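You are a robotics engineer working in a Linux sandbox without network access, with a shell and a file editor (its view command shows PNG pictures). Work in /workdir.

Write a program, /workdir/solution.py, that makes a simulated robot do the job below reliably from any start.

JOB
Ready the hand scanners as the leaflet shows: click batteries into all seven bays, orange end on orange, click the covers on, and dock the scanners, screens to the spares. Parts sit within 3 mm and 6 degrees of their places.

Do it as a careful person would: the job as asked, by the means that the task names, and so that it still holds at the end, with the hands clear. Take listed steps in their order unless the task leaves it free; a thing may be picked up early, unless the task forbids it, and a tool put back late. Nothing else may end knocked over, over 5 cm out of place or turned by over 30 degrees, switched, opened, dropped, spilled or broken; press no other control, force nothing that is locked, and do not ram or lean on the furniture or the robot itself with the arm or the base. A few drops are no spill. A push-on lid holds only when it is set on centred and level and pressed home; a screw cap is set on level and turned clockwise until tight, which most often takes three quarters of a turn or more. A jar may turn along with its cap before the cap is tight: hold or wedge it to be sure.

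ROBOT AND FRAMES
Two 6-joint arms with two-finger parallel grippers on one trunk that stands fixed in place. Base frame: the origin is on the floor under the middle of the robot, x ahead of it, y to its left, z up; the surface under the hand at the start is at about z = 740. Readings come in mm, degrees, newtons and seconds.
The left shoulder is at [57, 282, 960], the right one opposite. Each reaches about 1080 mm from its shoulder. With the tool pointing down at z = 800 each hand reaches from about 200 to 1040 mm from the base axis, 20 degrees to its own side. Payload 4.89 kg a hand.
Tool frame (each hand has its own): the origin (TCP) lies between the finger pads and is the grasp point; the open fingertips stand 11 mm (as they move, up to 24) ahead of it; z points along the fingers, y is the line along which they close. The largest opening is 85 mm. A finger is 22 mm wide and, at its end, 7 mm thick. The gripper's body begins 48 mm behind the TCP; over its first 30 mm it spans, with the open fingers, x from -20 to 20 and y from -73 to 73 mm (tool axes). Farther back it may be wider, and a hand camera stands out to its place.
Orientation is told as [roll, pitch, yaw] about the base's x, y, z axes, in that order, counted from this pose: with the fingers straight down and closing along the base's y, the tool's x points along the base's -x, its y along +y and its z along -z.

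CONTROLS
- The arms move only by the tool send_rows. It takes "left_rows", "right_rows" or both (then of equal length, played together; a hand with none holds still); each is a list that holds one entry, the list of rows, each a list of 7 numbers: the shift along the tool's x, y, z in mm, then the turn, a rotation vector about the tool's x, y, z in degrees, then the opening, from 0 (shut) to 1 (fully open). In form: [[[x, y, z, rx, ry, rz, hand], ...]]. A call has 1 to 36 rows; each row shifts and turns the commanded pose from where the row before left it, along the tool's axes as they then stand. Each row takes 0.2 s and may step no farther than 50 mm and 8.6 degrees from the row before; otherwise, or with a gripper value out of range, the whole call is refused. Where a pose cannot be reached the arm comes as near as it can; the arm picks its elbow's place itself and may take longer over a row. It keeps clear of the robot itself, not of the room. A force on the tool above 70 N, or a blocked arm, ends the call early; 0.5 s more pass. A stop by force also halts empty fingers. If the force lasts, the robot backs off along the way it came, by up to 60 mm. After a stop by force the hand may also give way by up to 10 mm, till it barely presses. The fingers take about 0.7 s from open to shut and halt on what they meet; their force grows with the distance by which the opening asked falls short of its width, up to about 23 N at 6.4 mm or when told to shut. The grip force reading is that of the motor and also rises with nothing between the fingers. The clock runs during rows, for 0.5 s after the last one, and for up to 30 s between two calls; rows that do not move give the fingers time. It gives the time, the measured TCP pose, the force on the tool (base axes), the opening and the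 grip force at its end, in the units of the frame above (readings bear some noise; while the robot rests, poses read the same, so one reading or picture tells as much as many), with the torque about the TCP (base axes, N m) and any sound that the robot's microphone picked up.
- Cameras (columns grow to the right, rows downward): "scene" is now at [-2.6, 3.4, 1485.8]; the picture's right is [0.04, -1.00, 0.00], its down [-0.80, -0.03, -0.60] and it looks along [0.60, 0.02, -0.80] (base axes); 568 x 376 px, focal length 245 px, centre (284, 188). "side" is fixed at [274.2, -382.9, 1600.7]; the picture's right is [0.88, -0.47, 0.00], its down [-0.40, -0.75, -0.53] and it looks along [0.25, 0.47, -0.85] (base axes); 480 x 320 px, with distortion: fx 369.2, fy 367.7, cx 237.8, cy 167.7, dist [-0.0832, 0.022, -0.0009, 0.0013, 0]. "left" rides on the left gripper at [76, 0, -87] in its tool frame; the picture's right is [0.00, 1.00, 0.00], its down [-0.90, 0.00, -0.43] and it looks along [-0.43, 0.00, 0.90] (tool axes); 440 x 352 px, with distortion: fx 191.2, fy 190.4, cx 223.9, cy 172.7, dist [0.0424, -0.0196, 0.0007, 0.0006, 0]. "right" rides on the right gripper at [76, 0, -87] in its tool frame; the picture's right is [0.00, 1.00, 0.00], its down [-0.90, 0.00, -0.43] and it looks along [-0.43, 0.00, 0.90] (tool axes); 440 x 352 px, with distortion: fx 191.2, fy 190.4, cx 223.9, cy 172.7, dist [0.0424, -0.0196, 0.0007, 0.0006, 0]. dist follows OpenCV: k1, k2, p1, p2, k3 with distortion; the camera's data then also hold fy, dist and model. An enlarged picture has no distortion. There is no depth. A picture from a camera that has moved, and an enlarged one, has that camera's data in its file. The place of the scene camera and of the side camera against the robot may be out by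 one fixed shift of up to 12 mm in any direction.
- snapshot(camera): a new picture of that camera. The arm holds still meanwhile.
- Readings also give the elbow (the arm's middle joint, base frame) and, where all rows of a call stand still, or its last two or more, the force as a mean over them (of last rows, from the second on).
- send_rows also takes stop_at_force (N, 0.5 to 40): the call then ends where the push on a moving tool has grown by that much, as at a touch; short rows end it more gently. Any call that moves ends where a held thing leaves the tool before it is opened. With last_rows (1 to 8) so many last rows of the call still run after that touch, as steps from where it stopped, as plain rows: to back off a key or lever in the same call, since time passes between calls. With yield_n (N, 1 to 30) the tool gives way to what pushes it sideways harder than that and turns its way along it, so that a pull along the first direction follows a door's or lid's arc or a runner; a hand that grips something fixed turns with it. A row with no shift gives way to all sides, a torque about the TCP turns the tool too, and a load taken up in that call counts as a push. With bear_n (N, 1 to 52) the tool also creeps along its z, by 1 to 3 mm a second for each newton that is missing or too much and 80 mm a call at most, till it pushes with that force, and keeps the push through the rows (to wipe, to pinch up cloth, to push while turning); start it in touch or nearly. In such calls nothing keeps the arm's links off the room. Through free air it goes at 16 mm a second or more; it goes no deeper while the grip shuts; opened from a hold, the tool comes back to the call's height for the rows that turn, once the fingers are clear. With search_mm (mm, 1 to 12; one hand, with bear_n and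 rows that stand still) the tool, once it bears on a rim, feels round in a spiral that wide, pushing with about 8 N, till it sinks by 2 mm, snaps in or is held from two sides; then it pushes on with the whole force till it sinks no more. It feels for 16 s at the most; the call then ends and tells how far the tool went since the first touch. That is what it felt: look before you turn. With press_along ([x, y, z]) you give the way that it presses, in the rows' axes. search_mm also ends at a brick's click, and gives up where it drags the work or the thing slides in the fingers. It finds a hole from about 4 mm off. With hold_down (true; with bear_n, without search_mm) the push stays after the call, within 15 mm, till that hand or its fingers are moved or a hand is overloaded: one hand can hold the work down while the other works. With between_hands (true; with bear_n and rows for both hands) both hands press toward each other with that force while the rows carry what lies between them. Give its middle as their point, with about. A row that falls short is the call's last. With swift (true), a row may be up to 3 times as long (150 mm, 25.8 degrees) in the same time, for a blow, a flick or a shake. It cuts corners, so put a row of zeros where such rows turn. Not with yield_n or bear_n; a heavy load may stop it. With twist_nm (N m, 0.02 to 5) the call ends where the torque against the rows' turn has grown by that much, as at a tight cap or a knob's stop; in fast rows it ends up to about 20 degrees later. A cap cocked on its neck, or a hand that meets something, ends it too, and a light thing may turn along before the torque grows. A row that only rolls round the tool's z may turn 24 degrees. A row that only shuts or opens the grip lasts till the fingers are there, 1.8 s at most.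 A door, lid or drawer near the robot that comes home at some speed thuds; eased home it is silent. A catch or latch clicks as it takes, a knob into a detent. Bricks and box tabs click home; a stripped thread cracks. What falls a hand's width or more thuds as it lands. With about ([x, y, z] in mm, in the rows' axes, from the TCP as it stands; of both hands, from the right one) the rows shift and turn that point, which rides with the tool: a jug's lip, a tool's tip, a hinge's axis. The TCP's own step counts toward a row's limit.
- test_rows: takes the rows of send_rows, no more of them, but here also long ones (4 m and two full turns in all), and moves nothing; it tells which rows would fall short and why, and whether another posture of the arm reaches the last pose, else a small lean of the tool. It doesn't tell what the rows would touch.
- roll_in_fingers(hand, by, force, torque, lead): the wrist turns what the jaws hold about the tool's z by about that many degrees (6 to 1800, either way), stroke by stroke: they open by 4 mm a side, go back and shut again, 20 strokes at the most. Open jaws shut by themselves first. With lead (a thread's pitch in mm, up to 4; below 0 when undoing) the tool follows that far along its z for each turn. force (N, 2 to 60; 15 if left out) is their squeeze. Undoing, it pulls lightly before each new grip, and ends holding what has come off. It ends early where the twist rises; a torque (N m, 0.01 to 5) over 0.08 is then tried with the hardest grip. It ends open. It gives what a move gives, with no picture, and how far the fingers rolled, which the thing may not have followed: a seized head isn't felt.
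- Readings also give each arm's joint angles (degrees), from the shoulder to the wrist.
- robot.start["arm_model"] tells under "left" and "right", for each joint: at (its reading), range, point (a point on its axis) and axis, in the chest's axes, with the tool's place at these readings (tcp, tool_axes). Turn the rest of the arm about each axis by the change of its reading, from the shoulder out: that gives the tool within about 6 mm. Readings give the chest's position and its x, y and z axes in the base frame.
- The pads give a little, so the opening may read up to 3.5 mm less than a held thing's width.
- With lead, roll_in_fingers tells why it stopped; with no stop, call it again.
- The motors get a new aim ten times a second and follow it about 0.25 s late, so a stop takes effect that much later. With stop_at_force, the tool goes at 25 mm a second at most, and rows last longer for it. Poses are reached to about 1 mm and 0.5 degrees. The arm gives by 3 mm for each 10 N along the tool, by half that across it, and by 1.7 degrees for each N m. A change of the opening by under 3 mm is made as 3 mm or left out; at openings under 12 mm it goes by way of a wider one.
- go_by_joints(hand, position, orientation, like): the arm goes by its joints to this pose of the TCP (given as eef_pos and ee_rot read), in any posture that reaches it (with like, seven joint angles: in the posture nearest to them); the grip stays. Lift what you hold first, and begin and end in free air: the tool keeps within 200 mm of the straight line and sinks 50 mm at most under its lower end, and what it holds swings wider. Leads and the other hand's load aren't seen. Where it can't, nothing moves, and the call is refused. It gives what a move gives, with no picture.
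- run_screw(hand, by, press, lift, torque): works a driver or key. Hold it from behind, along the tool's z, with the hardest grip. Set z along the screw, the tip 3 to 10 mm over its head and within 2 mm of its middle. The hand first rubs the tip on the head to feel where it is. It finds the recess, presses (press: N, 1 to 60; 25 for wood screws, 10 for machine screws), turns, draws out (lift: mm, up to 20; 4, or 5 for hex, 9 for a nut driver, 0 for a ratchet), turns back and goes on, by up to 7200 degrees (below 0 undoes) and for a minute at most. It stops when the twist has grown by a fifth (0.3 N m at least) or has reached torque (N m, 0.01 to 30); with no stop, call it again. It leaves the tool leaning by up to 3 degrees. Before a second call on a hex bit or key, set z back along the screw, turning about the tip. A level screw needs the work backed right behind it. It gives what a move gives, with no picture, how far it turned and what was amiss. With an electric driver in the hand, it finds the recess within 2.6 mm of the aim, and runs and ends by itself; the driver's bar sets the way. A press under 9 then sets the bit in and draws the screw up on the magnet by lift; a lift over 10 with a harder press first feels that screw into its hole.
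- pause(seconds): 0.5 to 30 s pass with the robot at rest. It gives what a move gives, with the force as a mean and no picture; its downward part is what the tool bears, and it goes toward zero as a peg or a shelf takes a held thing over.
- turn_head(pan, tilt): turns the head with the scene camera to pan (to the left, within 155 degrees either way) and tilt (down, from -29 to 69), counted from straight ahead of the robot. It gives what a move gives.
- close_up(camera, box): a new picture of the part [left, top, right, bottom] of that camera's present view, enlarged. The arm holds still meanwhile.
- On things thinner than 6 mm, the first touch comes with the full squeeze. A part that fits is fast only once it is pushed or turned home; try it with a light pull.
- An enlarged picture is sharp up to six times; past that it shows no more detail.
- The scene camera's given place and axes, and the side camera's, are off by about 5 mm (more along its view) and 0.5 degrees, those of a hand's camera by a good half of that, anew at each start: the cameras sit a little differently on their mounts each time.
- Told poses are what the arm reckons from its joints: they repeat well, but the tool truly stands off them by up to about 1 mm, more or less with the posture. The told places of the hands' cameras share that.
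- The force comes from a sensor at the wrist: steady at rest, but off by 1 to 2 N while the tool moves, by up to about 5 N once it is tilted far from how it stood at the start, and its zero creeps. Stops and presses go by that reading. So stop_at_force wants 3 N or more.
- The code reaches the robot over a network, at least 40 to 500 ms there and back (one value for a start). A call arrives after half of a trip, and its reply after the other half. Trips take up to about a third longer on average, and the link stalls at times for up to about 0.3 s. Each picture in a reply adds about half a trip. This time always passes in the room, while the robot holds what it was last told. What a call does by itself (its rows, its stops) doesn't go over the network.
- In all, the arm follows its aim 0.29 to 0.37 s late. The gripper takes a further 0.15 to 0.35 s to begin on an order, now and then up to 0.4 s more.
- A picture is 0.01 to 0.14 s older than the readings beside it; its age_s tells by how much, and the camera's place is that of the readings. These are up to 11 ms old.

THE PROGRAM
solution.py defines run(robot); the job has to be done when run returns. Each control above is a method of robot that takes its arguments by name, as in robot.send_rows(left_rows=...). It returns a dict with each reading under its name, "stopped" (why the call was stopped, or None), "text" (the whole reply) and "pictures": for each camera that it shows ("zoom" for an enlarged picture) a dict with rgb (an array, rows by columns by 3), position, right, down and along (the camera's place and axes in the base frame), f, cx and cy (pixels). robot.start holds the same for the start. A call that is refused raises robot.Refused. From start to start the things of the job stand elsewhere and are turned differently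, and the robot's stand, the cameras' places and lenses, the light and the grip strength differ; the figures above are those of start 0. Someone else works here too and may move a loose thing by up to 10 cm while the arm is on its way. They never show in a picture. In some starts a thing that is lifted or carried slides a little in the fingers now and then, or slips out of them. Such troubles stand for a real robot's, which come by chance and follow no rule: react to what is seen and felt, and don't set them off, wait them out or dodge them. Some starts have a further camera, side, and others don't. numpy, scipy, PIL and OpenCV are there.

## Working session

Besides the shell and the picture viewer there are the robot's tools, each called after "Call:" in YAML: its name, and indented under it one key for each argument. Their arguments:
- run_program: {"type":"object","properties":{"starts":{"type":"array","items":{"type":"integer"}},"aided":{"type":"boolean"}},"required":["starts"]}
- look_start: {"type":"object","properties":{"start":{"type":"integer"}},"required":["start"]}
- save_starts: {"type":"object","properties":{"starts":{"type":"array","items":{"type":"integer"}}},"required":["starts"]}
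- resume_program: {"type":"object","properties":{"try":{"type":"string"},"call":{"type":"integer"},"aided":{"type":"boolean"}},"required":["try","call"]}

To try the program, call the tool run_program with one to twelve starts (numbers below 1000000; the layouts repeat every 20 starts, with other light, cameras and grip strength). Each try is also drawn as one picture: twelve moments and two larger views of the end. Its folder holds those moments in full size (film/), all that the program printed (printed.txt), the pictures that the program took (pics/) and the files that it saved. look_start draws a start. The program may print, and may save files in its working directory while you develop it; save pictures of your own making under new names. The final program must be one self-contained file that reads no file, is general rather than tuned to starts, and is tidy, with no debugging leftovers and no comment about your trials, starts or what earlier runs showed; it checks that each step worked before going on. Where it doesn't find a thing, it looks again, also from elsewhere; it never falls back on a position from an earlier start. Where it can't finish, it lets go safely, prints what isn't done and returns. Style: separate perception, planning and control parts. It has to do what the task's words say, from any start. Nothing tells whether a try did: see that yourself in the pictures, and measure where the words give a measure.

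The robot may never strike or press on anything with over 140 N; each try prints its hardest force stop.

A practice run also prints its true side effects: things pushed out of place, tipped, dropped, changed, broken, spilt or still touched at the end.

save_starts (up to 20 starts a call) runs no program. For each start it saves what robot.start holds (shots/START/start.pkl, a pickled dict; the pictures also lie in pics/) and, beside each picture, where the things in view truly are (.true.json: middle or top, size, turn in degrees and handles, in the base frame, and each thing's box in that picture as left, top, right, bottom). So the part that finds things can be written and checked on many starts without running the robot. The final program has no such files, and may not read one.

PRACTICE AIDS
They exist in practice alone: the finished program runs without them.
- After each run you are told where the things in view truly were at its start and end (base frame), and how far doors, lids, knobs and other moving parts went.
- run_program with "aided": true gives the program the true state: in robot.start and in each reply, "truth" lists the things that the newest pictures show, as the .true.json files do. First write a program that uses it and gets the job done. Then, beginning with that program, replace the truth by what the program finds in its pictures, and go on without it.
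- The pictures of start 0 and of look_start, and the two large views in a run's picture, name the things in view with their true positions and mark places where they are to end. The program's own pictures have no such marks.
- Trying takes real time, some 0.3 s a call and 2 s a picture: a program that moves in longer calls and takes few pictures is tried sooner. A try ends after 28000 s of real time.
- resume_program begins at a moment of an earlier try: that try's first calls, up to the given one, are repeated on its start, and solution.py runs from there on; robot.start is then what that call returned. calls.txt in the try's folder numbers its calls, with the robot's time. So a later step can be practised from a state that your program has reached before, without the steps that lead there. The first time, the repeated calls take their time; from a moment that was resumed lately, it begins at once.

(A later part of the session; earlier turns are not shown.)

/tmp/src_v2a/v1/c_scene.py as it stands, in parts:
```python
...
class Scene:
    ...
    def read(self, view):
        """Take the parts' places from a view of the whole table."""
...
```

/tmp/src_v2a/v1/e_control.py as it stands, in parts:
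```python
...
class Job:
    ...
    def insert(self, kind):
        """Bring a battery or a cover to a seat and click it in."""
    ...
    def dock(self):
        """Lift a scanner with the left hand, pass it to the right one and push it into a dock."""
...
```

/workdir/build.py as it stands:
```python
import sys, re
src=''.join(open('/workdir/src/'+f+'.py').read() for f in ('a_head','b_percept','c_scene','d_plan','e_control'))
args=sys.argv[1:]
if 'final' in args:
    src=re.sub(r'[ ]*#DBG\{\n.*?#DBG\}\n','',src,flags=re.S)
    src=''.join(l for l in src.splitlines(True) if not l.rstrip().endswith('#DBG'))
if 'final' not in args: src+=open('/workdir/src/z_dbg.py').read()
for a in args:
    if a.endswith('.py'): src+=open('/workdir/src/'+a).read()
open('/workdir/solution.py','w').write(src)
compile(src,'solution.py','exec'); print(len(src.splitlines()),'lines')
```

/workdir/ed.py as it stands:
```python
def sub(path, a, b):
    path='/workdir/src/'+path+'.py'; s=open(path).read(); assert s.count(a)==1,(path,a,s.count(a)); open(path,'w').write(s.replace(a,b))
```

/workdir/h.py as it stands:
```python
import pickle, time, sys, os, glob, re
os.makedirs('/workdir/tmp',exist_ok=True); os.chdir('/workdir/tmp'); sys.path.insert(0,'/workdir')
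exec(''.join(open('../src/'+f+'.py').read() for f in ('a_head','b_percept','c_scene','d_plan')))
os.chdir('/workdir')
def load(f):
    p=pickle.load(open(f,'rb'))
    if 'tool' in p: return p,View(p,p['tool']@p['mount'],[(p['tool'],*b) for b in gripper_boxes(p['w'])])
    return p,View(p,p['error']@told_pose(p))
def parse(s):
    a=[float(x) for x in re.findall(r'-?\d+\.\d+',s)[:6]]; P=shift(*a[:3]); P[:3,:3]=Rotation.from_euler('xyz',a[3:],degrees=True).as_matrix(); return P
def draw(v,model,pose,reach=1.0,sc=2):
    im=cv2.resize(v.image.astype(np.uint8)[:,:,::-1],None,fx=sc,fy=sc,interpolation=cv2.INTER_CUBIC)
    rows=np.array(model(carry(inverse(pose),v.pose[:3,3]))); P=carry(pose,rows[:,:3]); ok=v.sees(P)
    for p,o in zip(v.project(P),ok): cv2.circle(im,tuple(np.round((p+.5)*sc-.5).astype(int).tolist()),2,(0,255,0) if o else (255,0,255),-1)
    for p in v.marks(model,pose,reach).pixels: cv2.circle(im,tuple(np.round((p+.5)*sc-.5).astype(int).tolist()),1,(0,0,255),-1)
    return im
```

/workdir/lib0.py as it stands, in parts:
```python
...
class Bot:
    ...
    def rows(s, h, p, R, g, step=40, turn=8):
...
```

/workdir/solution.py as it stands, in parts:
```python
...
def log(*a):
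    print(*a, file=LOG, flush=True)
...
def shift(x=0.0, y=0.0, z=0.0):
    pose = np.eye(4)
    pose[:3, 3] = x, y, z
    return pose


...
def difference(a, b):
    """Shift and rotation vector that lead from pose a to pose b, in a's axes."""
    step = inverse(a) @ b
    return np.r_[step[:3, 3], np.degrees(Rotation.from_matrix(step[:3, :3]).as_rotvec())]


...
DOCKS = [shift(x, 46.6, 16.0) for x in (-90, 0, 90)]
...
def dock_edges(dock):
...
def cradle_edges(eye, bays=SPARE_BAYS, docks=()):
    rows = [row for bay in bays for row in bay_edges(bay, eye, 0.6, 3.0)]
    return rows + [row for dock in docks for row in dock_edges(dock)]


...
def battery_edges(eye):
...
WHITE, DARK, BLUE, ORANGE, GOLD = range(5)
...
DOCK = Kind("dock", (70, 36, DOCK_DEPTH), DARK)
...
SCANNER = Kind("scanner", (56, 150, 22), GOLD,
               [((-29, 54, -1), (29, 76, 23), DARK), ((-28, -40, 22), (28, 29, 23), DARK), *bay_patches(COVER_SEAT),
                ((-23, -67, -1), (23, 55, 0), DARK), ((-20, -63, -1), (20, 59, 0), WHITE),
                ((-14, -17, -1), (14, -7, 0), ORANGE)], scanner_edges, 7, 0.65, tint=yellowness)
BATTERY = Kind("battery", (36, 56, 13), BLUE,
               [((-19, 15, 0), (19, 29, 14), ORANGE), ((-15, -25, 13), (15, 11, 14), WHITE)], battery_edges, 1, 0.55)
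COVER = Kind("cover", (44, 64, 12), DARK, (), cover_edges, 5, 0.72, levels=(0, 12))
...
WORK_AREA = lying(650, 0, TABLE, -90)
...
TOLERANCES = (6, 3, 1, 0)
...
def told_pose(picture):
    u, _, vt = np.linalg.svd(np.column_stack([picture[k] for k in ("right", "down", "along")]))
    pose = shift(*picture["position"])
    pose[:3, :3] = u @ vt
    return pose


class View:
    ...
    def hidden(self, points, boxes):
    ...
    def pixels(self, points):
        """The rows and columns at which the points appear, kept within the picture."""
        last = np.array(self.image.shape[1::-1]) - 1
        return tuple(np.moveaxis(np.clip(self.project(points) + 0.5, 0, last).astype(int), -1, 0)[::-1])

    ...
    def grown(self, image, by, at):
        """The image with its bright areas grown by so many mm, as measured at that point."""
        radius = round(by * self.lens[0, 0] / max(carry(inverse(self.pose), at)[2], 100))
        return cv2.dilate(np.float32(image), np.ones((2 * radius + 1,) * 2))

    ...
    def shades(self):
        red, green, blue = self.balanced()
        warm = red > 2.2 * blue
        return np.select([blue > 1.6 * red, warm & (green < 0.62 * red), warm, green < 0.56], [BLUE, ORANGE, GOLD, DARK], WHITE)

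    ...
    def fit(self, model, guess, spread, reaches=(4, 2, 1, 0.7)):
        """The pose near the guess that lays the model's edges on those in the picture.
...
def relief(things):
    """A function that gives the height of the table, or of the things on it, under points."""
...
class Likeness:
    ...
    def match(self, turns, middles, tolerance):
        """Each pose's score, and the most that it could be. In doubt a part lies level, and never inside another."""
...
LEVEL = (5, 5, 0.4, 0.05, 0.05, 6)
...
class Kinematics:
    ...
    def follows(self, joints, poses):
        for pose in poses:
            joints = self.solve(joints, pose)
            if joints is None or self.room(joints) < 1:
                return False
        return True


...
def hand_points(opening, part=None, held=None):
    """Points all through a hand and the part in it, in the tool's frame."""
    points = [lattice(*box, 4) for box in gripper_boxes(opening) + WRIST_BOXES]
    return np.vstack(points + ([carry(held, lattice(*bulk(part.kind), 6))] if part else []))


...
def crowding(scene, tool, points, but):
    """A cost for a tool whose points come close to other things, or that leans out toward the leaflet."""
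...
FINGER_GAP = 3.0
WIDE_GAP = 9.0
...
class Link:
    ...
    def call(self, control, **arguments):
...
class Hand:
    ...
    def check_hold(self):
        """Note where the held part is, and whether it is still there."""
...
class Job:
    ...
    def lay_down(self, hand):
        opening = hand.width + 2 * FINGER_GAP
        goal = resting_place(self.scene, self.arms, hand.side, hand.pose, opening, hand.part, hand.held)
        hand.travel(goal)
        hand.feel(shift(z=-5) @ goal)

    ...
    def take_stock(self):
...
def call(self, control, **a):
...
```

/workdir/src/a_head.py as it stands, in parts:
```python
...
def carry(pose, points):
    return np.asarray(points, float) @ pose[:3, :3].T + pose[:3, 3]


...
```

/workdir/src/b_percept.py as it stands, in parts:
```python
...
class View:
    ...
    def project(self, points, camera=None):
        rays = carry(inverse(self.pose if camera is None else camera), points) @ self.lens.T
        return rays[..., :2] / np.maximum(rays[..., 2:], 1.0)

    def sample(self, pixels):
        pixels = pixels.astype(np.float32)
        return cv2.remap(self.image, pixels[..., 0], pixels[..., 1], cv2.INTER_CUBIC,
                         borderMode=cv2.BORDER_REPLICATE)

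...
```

```bash
cd /workdir; python3 - <<'EOF'
import glob,re,collections
C=collections.Counter()
for f in sorted(glob.glob('runs/0[12]*/log.txt')):
    last=None
    for l in open(f):
        m=re.match(r'(PICK|OFFER|PLACE)',l)
        if m: last=m[1]
        m=re.match(r'TROUBLE the (\w+) slipped',l)
        if m: C[m[1],last]+=1
        elif l.startswith('TROUBLE') and 'drop' not in l: C[l.strip()[8:60]]+=1
for k,v in C.most_common(): print(v,k)
EOF
python3 build.py final; python3 - <<'EOF'
import ast,re
s=open('/workdir/solution.py').read()
print(max(map(len,s.splitlines())), sum(len(l)>120 for l in s.splitlines()))
t=ast.parse(s)
defs=set()
for n in ast.walk(t):
    if isinstance(n,(ast.FunctionDef,ast.ClassDef)): defs.add(n.name)
    if isinstance(n,ast.Name) and isinstance(n.ctx,ast.Store): defs.add(n.id)
    if isinstance(n,ast.Attribute) and isinstance(n.ctx,ast.Store): defs.add(n.attr)
    if isinstance(n,ast.alias): defs.add((n.asname or n.name))
    if isinstance(n,ast.arg): defs.add(n.arg)
used={n.id for n in ast.walk(t) if isinstance(n,ast.Name) and isinstance(n.ctx,ast.Load)}|{n.attr for n in ast.walk(t) if isinstance(n,ast.Attribute) and isinstance(n.ctx,ast.Load)}
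print(sorted(defs-used)); print(re.findall(r'.*(?:DBG|log\(|keep\(|pickle|open\().*',s))
for i,l in enumerate(s.splitlines()):
    if len(l)>120: print(i+1,len(l),l.strip()[:70])
EOF
```

```text
20 a battery is not to be found
16 ('battery', 'PLACE')
16 a cover is not to be found
15 something is in the way of the fingers at the cover
14 the cover does not go home
12 the arm has no way there
11 no battery is in sight and reach
11 the scanner is not where it was seen
9 ('scanner', 'OFFER')
8 ('battery', 'PICK')
6 a scanner is not to be found
5 the cradle or a scanner is not to be seen
5 the cradle is not where it was seen
4 the right hand missed the battery
4 the cover is not where it was seen
4 something is in the way of the fingers at the scanne
4 the battery has to be laid down and taken anew
4 the cover has to be laid down and taken anew
3 ('cover', 'PLACE')
2 the left hand did not get through: out of reach
2 the left hand missed the cover
2 the right hand missed the cover
1 the right hand did not get through: out of reach
1 the cover sits askew in the fingers
1 ('cover', 'OFFER')
1 ('scanner', 'PLACE')
1 the left hand missed the battery
1 ('cover', 'PICK')
1 the battery does not go home
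1 the scanner sits askew in the fingers
1 ('battery', 'OFFER')
1 ('scanner', 'PICK')
1621 lines
134 16
['_', '__init__', 'run']
['        logs = np.log(self.image + 25).mean(2)']
271 128 rims = [(np.insert(signs, axis, 0), np.eye(3)[axis], along) for axis i
280 122 return [((x - 18, y - 28, z), (x + 18, y + 15, z + 1), WHITE), ((x - 1
391 128 return np.select([blue > 1.6 * red, warm & (green < 0.62 * red), warm,
587 124 self.ground = relief(thing for thing in things if thing.kind is not DO
590 131 self.maps = {by: [np.array([cv2.GaussianBlur(view.grown(layer, by, WOR
597 123 skin, rims, ahead = (points @ backs + middles[:, None] for points in (
622 122 votes = sum(maps[colours].max(0)[view.pixels(points)] for view, maps i
641 128 turns = turns[parents] * Rotation.from_rotvec(flips) * Rotation.from_r
773 125 fit = view.fit(lambda eye: cradle_edges(eye, docks=DOCKS), rough, (10,
865 127 fit = max((view.fit(kind.edges, rough @ shift(x, y), LEVEL, (3, 2, 1, 
981 121 """How far before the cradle's middle the hands turn and go sideways: 
1148 122 return min(openings, key=lambda opening: crowding(scene, part.pose @ g
1236 122 return 3 * crowding(scene, shift(z=1) @ goal, points, part) + strain +
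1318 122 stopped = self.link.call("send_rows", **{f"{self.side}_rows": [rows[fi
1612 121 done = [sum(seat.filled for seat in self.scene.seats if seat.kind is k
1613 134 print("Not done: {} batteries to click in, {} covers to click on, {} s
```

```bash
cd /workdir; cat > /tmp/e.py <<'EOF'
from ed import sub
B,C,D,E='b_percept','c_scene','d_plan','e_control'
sub(B,'''        rims = [(np.insert(signs, axis, 0), np.eye(3)[axis], along) for axis in range(3) for signs in product((1, -1), repeat=2)
                for along in np.linspace(-0.85, 0.85, 1 + int(12 * size[axis] / max(size)))]
''','''        rims = [(np.insert(signs, axis, 0), np.eye(3)[axis], along)
                for axis in range(3) for signs in product((1, -1), repeat=2)
                for along in np.linspace(-0.85, 0.85, 1 + int(12 * size[axis] / max(size)))]
''')
sub(B,'''    return [((x - 18, y - 28, z), (x + 18, y + 15, z + 1), WHITE), ((x - 18, y + 15, z), (x + 18, y + 28, z + 1), ORANGE)]
''','''    return [((x - 18, y - 28, z), (x + 18, y + 15, z + 1), WHITE),
            ((x - 18, y + 15, z), (x + 18, y + 28, z + 1), ORANGE)]
''')
sub(B,'''        return np.select([blue > 1.6 * red, warm & (green < 0.62 * red), warm, green < 0.56], [BLUE, ORANGE, GOLD, DARK], WHITE)
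''','''        return np.select([blue > 1.6 * red, warm & (green < 0.62 * red), warm, green < 0.56],
                         [BLUE, ORANGE, GOLD, DARK], WHITE)
''')
sub(B,'''        self.ground = relief(thing for thing in things if thing.kind is not DOCK and (kind, thing.kind) != (COVER, BATTERY))
''','''        hollow_with = (DOCK, BATTERY) if kind is COVER else (DOCK,)
        self.ground = relief(thing for thing in things if thing.kind not in hollow_with)
'''.replace('hollow_with','nesting'))
sub(B,'''        self.maps = {by: [np.array([cv2.GaussianBlur(view.grown(layer, by, WORK_AREA[:3, 3]), (0, 0), 1.2 + by) for layer in maps])
                          for view, maps in zip(views, evidence)] for by in TOLERANCES}
''','''        self.maps = {by: [np.array([cv2.GaussianBlur(view.grown(layer, by), (0, 0), 1.2 + by) for layer in maps])
                          for view, maps in zip(views, evidence)] for by in TOLERANCES}
''')
sub(B,'''    def grown(self, image, by, at):''','''    def grown(self, image, by, at=WORK_AREA[:3, 3]):''')
sub(B,'''self.grown(expected == shade + 1, 3, WORK_AREA[:3, 3])''','''self.grown(expected == shade + 1, 3)''')
sub(B,'''self.grown(-depths, 2, WORK_AREA[:3, 3])''','''self.grown(-depths, 2)''')
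sub(C,'''view.grown(mask, 4, WORK_AREA[:3, 3])''','''view.grown(mask, 4)''')
sub(C,'''view.grown(self.surroundings[colours].any(0), 2, WORK_AREA[:3, 3])''','''view.grown(self.surroundings[colours].any(0), 2)''')
sub(B,'''        skin, rims, ahead = (points @ backs + middles[:, None] for points in (kind.skin[self.some], kind.rims, kind.ahead))
''','''        skin, rims, ahead = (points @ backs + middles[:, None]
                             for points in (kind.skin[self.some], kind.rims, kind.ahead))
''')
sub(B,'''        votes = sum(maps[colours].max(0)[view.pixels(points)] for view, maps in zip(self.views, self.maps[TOLERANCES[0]]))
''','''        votes = sum(maps[colours].max(0)[view.pixels(points)]
                    for view, maps in zip(self.views, self.maps[TOLERANCES[0]]))
''')
sub(B,'''            flips = np.pi * np.eye(20, 3)[random.integers(20, size=count)]
            turns = turns[parents] * Rotation.from_rotvec(flips) * Rotation.from_rotvec(steps[:, 3:] * 3 / kind.size[[1, 0, 1]])
''','''            flips = Rotation.from_rotvec(np.pi * np.eye(20, 3)[random.integers(20, size=count)])
            turns = turns[parents] * flips * Rotation.from_rotvec(steps[:, 3:] * 3 / kind.size[[1, 0, 1]])
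''')
sub(C,'''            fit = view.fit(lambda eye: cradle_edges(eye, docks=DOCKS), rough, (10, 10, 15, 0.01, 0.01, 3), (4, 3, 2, 1.5, 1))
''','''            fit = view.fit(lambda eye: cradle_edges(eye, docks=DOCKS), rough, FROM_AFAR, (4, 3, 2, 1.5, 1))
''')
sub(C,'''IN_HAND = (3, 1, 4, 1, 4, 1)
''','''IN_HAND = (3, 1, 4, 1, 4, 1)
FROM_AFAR = (10, 10, 15, 0.01, 0.01, 3)

''')
sub(C,'''        fit = max((view.fit(kind.edges, rough @ shift(x, y), LEVEL, (3, 2, 1, 0.7)) for x, y in product((0, -4, 4), repeat=2)),
                  key=lambda fit: fit.support)
''','''        fit = max((view.fit(kind.edges, rough @ shift(x, y), LEVEL, (3, 2, 1, 0.7))
                   for x, y in product((0, -4, 4), repeat=2)), key=lambda fit: fit.support)
''')
sub(D,'''"""How far before the cradle's middle the hands turn and go sideways: short of the leaflet and of docked scanners."""''',
 '''"""How far before the cradle's middle the hands turn and go sideways: clear of leaflet and docked scanners."""''')
sub(D,'''    openings = [grip.width + 2 * gap for gap in ((WIDE_GAP - 1, 5.0) if part.searched else ()) + (FINGER_GAP,)]
    return min(openings, key=lambda opening: crowding(scene, part.pose @ grip.tool, hand_points(opening), part) - opening)
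''','''    gaps = (WIDE_GAP - 1, 5.0, FINGER_GAP) if part.searched else (FINGER_GAP,)
    return min((grip.width + 2 * gap for gap in gaps),
               key=lambda opening: crowding(scene, part.pose @ grip.tool, hand_points(opening), part) - opening)
''')
sub(D,'''        return 3 * crowding(scene, shift(z=1) @ goal, points, part) + strain + np.linalg.norm(difference(tool, goal)) / 10
''','''        way = np.linalg.norm(difference(tool, goal))
        return 3 * crowding(scene, shift(z=1) @ goal, points, part) + strain + way / 10
''')
sub(E,'''            stopped = self.link.call("send_rows", **{f"{self.side}_rows": [rows[first:first + 36]]}, **options)["stopped"]
            self.check_hold()
            if stopped:
                return stopped
''','''            reply = self.link.call("send_rows", **{f"{self.side}_rows": [rows[first:first + 36]]}, **options)
            self.check_hold()
            if reply["stopped"]:
                return reply["stopped"]
''')
sub(E,'''        done = [sum(seat.filled for seat in self.scene.seats if seat.kind is kind) for kind in (BATTERY, COVER, SCANNER)]
        print("Not done: {} batteries to click in, {} covers to click on, {} scanners to dock.".format(*np.subtract((7, 3, 3), done)))
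''','''        batteries, covers, scanners = (count - sum(seat.filled and seat.kind is kind for seat in self.scene.seats)
                                       for kind, count in STEPS.items())
        print(f"Not done: {batteries} batteries to click in, {covers} covers to click on, {scanners} scanners to dock.")
''')
sub(E,'''ATTEMPTS = 12
''','''STEPS = {BATTERY: 7, COVER: 3, SCANNER: 3}
ATTEMPTS = 12
''')
sub(E,'''        for kind in (BATTERY, COVER, SCANNER):
            while self''','''        for kind in STEPS:
            while self''')
sub(E,'''            except Trouble as trouble:
                print(f"Trouble: {trouble}.")
        batteries''','''            except (Trouble, ValueError) as trouble:
                print(f"Trouble: {trouble}.")
        batteries''')
EOF
PYTHONPATH=. python3 /tmp/e.py; python3 build.py final; awk 'length>120{print FNR": "$0}' solution.py; python3 - <<'EOF'
import ast
t=ast.parse(open('/workdir/solution.py').read())
print([ (n.name,n.end_lineno-n.lineno) for n in ast.walk(t) if isinstance(n,(ast.FunctionDef,ast.ClassDef)) and not ast.get_docstring(n) and n.end_lineno-n.lineno>3 and n.name!='__init__'])
EOF
```

```text
1633 lines
[('inverse', 4), ('dock_edges', 6), ('battery_edges', 12), ('told_pose', 4), ('Job', 203), ('run', 5), ('hidden', 9), ('shades', 4), ('breed', 13), ('follows', 5), ('costs', 9), ('cost', 4), ('call', 7), ('work', 4), ('assemble', 4), ('lay_down', 4), ('take_stock', 7), ('shades_at', 4), ('blots', 6)]
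```

```bash
cd /workdir; cat > /tmp/e.py <<'EOF'
from ed import sub
B,C,D,E='b_percept','c_scene','d_plan','e_control'
def doc(f,head,text):
    ind=' '*(len(head)-len(head.lstrip())+4)
    sub(f,head+'\n',head+'\n'+ind+'"""'+text+'"""\n'+('\n' if head.startswith('class') else ''))
doc(B,'def dock_edges(dock):','The outer and the inner edge of the rim of an empty dock.')
doc(B,'def battery_edges(eye):',"The label and the orange end on a battery's top.")
doc(B,'def told_pose(picture):',"The camera's pose as the picture tells it: x to the right, y down, z along the view.")
doc(B,'    def hidden(self, points, boxes):','Which of the points lie behind one of the boxes.')
doc(B,'    def shades(self):','The shade that each pixel comes closest to.')
doc(D,'    def follows(self, joints, poses):','Whether the arm can pass through the poses without a change of posture.')
doc(E,'class Job:','The steps of the job, with a check after each and a new try where one fails.')
doc(E,'    def lay_down(self, hand):','Lower the held part onto a free spot of the table.')
doc(E,'    def take_stock(self):','Find the parts with the arms out of the way; failing that, the head turns elsewhere for the next try.')
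sub(B,'''        rims = [(np.insert''','''        self.outline_rims(size)
XX        rims = [(np.insert''') if 0 else None
EOF
PYTHONPATH=. python3 /tmp/e.py; python3 build.py final; awk 'length>120{print FNR": "$0}' solution.py; sed -n 240,280p solution.py; sed -n 575,665p solution.py
```

```text
1643 lines
TABLE_GREY = (140, 145, 150)
CELL = 2.0


class Kind:
    """A kind of part: a box of one shade with patches (low corner, high corner, shade) of others.

    edges is its fine model. Its stamp is its look from above with a rim of table, one pixel to a
    cell, to be matched at the levels and through the tint with at least that score.
    """

    def __init__(self, name, size, shade, patches=(), edges=None, rim=0, score=1.0, levels=None, tint=np.copy):
        def shades_at(points):
            shades = np.full(points.shape[:-1], shade)
            for low, high, other in patches:
                shades[np.all((points > low) & (points < high), -1)] = other
            return shades

        self.name, self.size, self.edges = name, np.array(size, float), edges
        self.score, self.levels, self.tint = score, levels or size[2:], tint
        half = self.size / 2
        self.middle = half * (0, 0, 1)
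        self.box = self.middle - half, self.middle + half
        x, y = np.meshgrid(*(np.arange(0.5 - h - rim, h + rim) for h in half[:2]))
        image = PAINTS[shades_at(np.dstack([x, y, np.full_like(x, size[2] + 0.5)]))]
        image[(abs(x) > half[0]) | (abs(y) > half[1])] = TABLE_GREY
        self.stamp = cv2.resize(image, None, fx=1 / CELL, fy=1 / CELL, interpolation=cv2.INTER_AREA)
        skin = []
        for normal in np.vstack([np.eye(3), -np.eye(3)]):
            spans = [[n * h] if n else np.linspace(0.7 - h, h - 0.7, int(h / 1.5) + 1) for n, h in zip(normal, half)]
            skin += [(*point, *normal) for point in product(*spans)]
        self.skin, self.normals = np.hsplit(np.array(skin), 2)
        self.shades = shades_at(self.middle + self.skin + self.normals / 2)
        rims = [(np.insert(signs, axis, 0), np.eye(3)[axis], along)
                for axis in range(3) for signs in product((1, -1), repeat=2)
                for along in np.linspace(-0.85, 0.85, 1 + int(12 * size[axis] / max(size)))]
        self.rim_faces, tangents, alongs = map(np.array, zip(*rims))
        self.rims = (self.rim_faces + tangents * alongs[:, None]) * half
        self.ahead = self.rims + tangents


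def relief(things):
    """A function that gives the height of the table, or of the things on it, under points."""
    def cells(points):
        index = (points[..., :2] - WORK_AREA[:2, 3] + WORK_RADIUS) / 4
        return tuple(np.moveaxis(np.clip(index, 0, len(heights) - 1).astype(int), -1, 0))

    heights = np.full((int(WORK_RADIUS / 2),) * 2, TABLE)
    for thing in things:
        points = carry(thing.pose, thing.kind.middle + thing.kind.skin)
        np.maximum.at(heights, cells(points), points[:, 2] - BAY_DEPTH * (thing.kind is SCANNER))
    heights = cv2.erode(heights, np.ones((3, 3)))
    return lambda points: heights[cells(points)]


class Likeness:
    """How well a part of one kind matches the shades and the creases in a few views of one place."""

    def __init__(self, kind, views, things, random):
        self.kind, self.views, self.random = kind, views, random
        self.some = random.permutation(len(kind.skin))[:400]
        nesting = (DOCK, BATTERY) if kind is COVER else (DOCK,)
        self.ground = relief(thing for thing in things if thing.kind not in nesting)
        self.depths = [view.depths(things) for view in views]
        evidence = [[*view.evidence(things), *view.creases()] for view in views]
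        self.maps = {by: [np.array([cv2.GaussianBlur(view.grown(layer, by), (0, 0), 1.2 + by) for layer in maps])
                          for view, maps in zip(views, evidence)] for by in TOLERANCES}

    def match(self, turns, middles, tolerance):
        """Each pose's score, and the most that it could be. In doubt a part lies level, and never inside another."""
        kind, backs = self.kind, turns.inv().as_matrix()
        shades, normals = kind.shades[self.some], kind.normals[self.some]
        skin, rims, ahead = (points @ backs + middles[:, None]
                             for points in (kind.skin[self.some], kind.rims, kind.ahead))
        sunk = np.maximum((self.ground(skin) - skin[..., 2]).max(1) - 1 - tolerance, 0)
        tilt = np.degrees(np.arccos(np.abs(backs[..., 2]).max(1).clip(0.98, 1)))
        total, most = -8 * sunk - tilt, 0
        for view, maps, depths in zip(self.views, self.maps[tolerance], self.depths):
            eye = view.pose[:3, 3]
            sight = turns.inv().apply(eye - middles)
            nearness = 300 / np.linalg.norm(sight, axis=1, keepdims=True)
            areas = np.maximum(sight @ normals.T, 0) * nearness ** 3 / 300
            lengths = 2 * ((sight[:, None] - kind.rims) * kind.rim_faces > 0).any(2) * nearness
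            across, down = np.moveaxis(view.project(ahead) - view.project(rims), -1, 0)
            directions = len(PAINTS) + np.round(np.arctan2(down, across) / np.pi * DIRECTIONS).astype(int) % DIRECTIONS
            for points, layers, weights, best in ((skin, shades, areas, np.where(shades == WHITE, 0.2, 1)),
                                                  (rims, directions, lengths, 0.5)):
                pixels = view.pixels(points)
                shown = np.linalg.norm(points - eye, axis=2) < depths[pixels] + 8 + tolerance
                total = total + (weights * shown * maps[(layers, *pixels)]).sum(1)
                most = most + (weights * np.maximum(shown, 0.3) * best).sum(1)
        return total, most

    def likely_middles(self, count):
        """Random points in space, mostly where all views show the kind's colours."""
        view, colours = self.views[1], np.setdiff1d(self.kind.shades, WHITE)
        pixels = self.random.random((60000, 2)) * view.image.shape[1::-1]
        points = view.beneath(pixels, TABLE + self.random.uniform(5, 25 + self.kind.size[1] / 2, len(pixels)))
        votes = sum(maps[colours].max(0)[view.pixels(points)]
                    for view, maps in zip(self.views, self.maps[TOLERANCES[0]]))
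        odds = np.exp(3 * np.float64(votes))
        return points[self.random.choice(len(points), count, p=odds / odds.sum())]


def likeliest(kind, views, things):
    """The pose, turned any way, in which a part best matches the views, and that match as a share of a full one.

    Random poses are bred toward a good match, at first with much tolerance. Of the three broods
    the last begins away from the place that the others found.
    """
    def breed(shunned=math.inf, count=640):
        turns, middles = Rotation.from_quat(random.normal(size=(4 * count, 4))), likeness.likely_middles(4 * count)
        for step, tolerance in zip(np.geomspace(kind.size[1] / 5, 0.5, 28), np.repeat(TOLERANCES, 7)):
            scores = likeness.match(turns, middles, tolerance)[0]
            scores[np.linalg.norm(middles - shunned, axis=1) < 25 * (tolerance > 1)] = -math.inf
            parents = np.repeat(np.argsort(-scores)[:count // 8], 8)
            steps = random.normal(0, step, (count, 6)) * random.random((count, 1))
            flips = Rotation.from_rotvec(np.pi * np.eye(20, 3)[random.integers(20, size=count)])
            turns = turns[parents] * flips * Rotation.from_rotvec(steps[:, 3:] * 3 / kind.size[[1, 0, 1]])
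            middles = middles[parents] + steps[:, :3]
        totals, most = likeness.match(turns, middles, TOLERANCES[-1])
        best = totals.argmax()
        pose = shift(*middles[best]) @ turn(*turns[best].as_rotvec(degrees=True)) @ shift(*-kind.middle)
        return totals[best], totals[best] / most[best], pose

    random = np.random.default_rng()
    likeness = Likeness(kind, views, things, random)
    best = max(breed(), breed(), key=lambda brood: brood[0])
    return max(best, breed(carry(best[2], kind.middle)), key=lambda brood: brood[0])[1:]


# ======================================================================================
```

```bash
cd /workdir; python3 - <<'EOF'
import sys; sys.argv=['x']
exec(open('h.py').read())
ims=[]
for run in ('022_start55','022_start60','022_start62','022_start63'):
    L=open(f'runs/{run}/log.txt').read().splitlines()
    for k,l in enumerate(L):
        if l.startswith('   sight cover'):
            n=max(int(x.split()[0]) for x in L[:k] if re.match(r'\s*\d+ t\d',x))+1
            f=glob.glob(f'runs/{run}/{n:03d}_*.pkl')[0]; p,v=load(f); pose=parse(l)
            x,y=np.meshgrid(np.arange(-28,28,0.25),np.arange(38,-38,-0.25))
            im=v.sample(v.project(carry(pose,np.dstack([x,y,np.full_like(x,12)]))))
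            ims.append(np.clip(255*(np.maximum(im,0)/140)**0.8,0,255).astype(np.uint8))
cv2.imwrite('tmp.png',np.vstack([np.hstack(ims[:6]),np.hstack(ims[6:12])])[...,::-1])
EOF
ls start0/pics; grep -o '"[a-z_]*":' shots/0/pics/000_scene.true.json | sort | uniq -c
```

```text
000_left.json
000_left.png
000_right.json
000_right.png
000_scene.json
000_scene.png
000_side.json
000_side.png
     16 "box":
     16 "centre":
     16 "foot_top_z":
     16 "name":
     16 "size":
      1 "things":
     16 "tilt":
      1 "time_s":
     16 "yaw":
```

View /workdir/tmp.png

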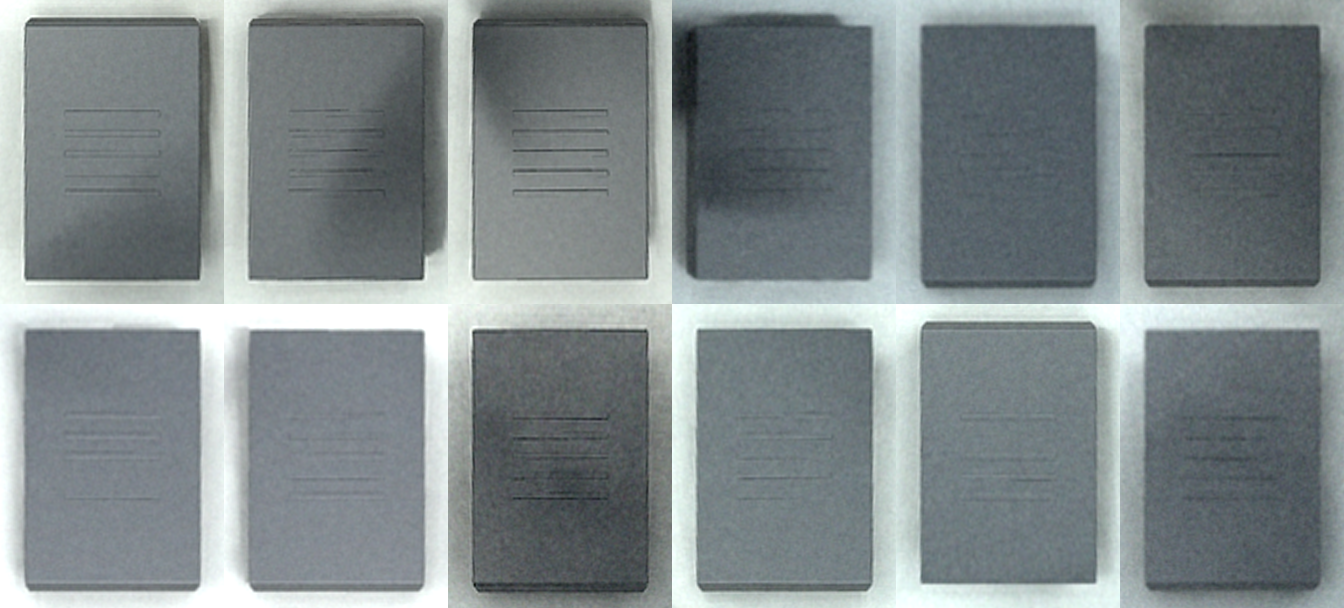

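```bash
cd /workdir; cat > /tmp/e.py <<'EOF'
from ed import sub
sub('b_percept','''    cell, to be matched at the levels and through the tint with at least that score.
''','''    cell, to be matched at the levels and through the tint with at least that score. For a match in
    any pose it has points on its faces (skin) and on its twelve edges (rims).
''')
EOF
PYTHONPATH=. python3 /tmp/e.py; python3 build.py final; cp solution.py tmp/final_a.py; grep -n "DBG\|pickle\|open(" solution.py
```

```text
1644 lines
```

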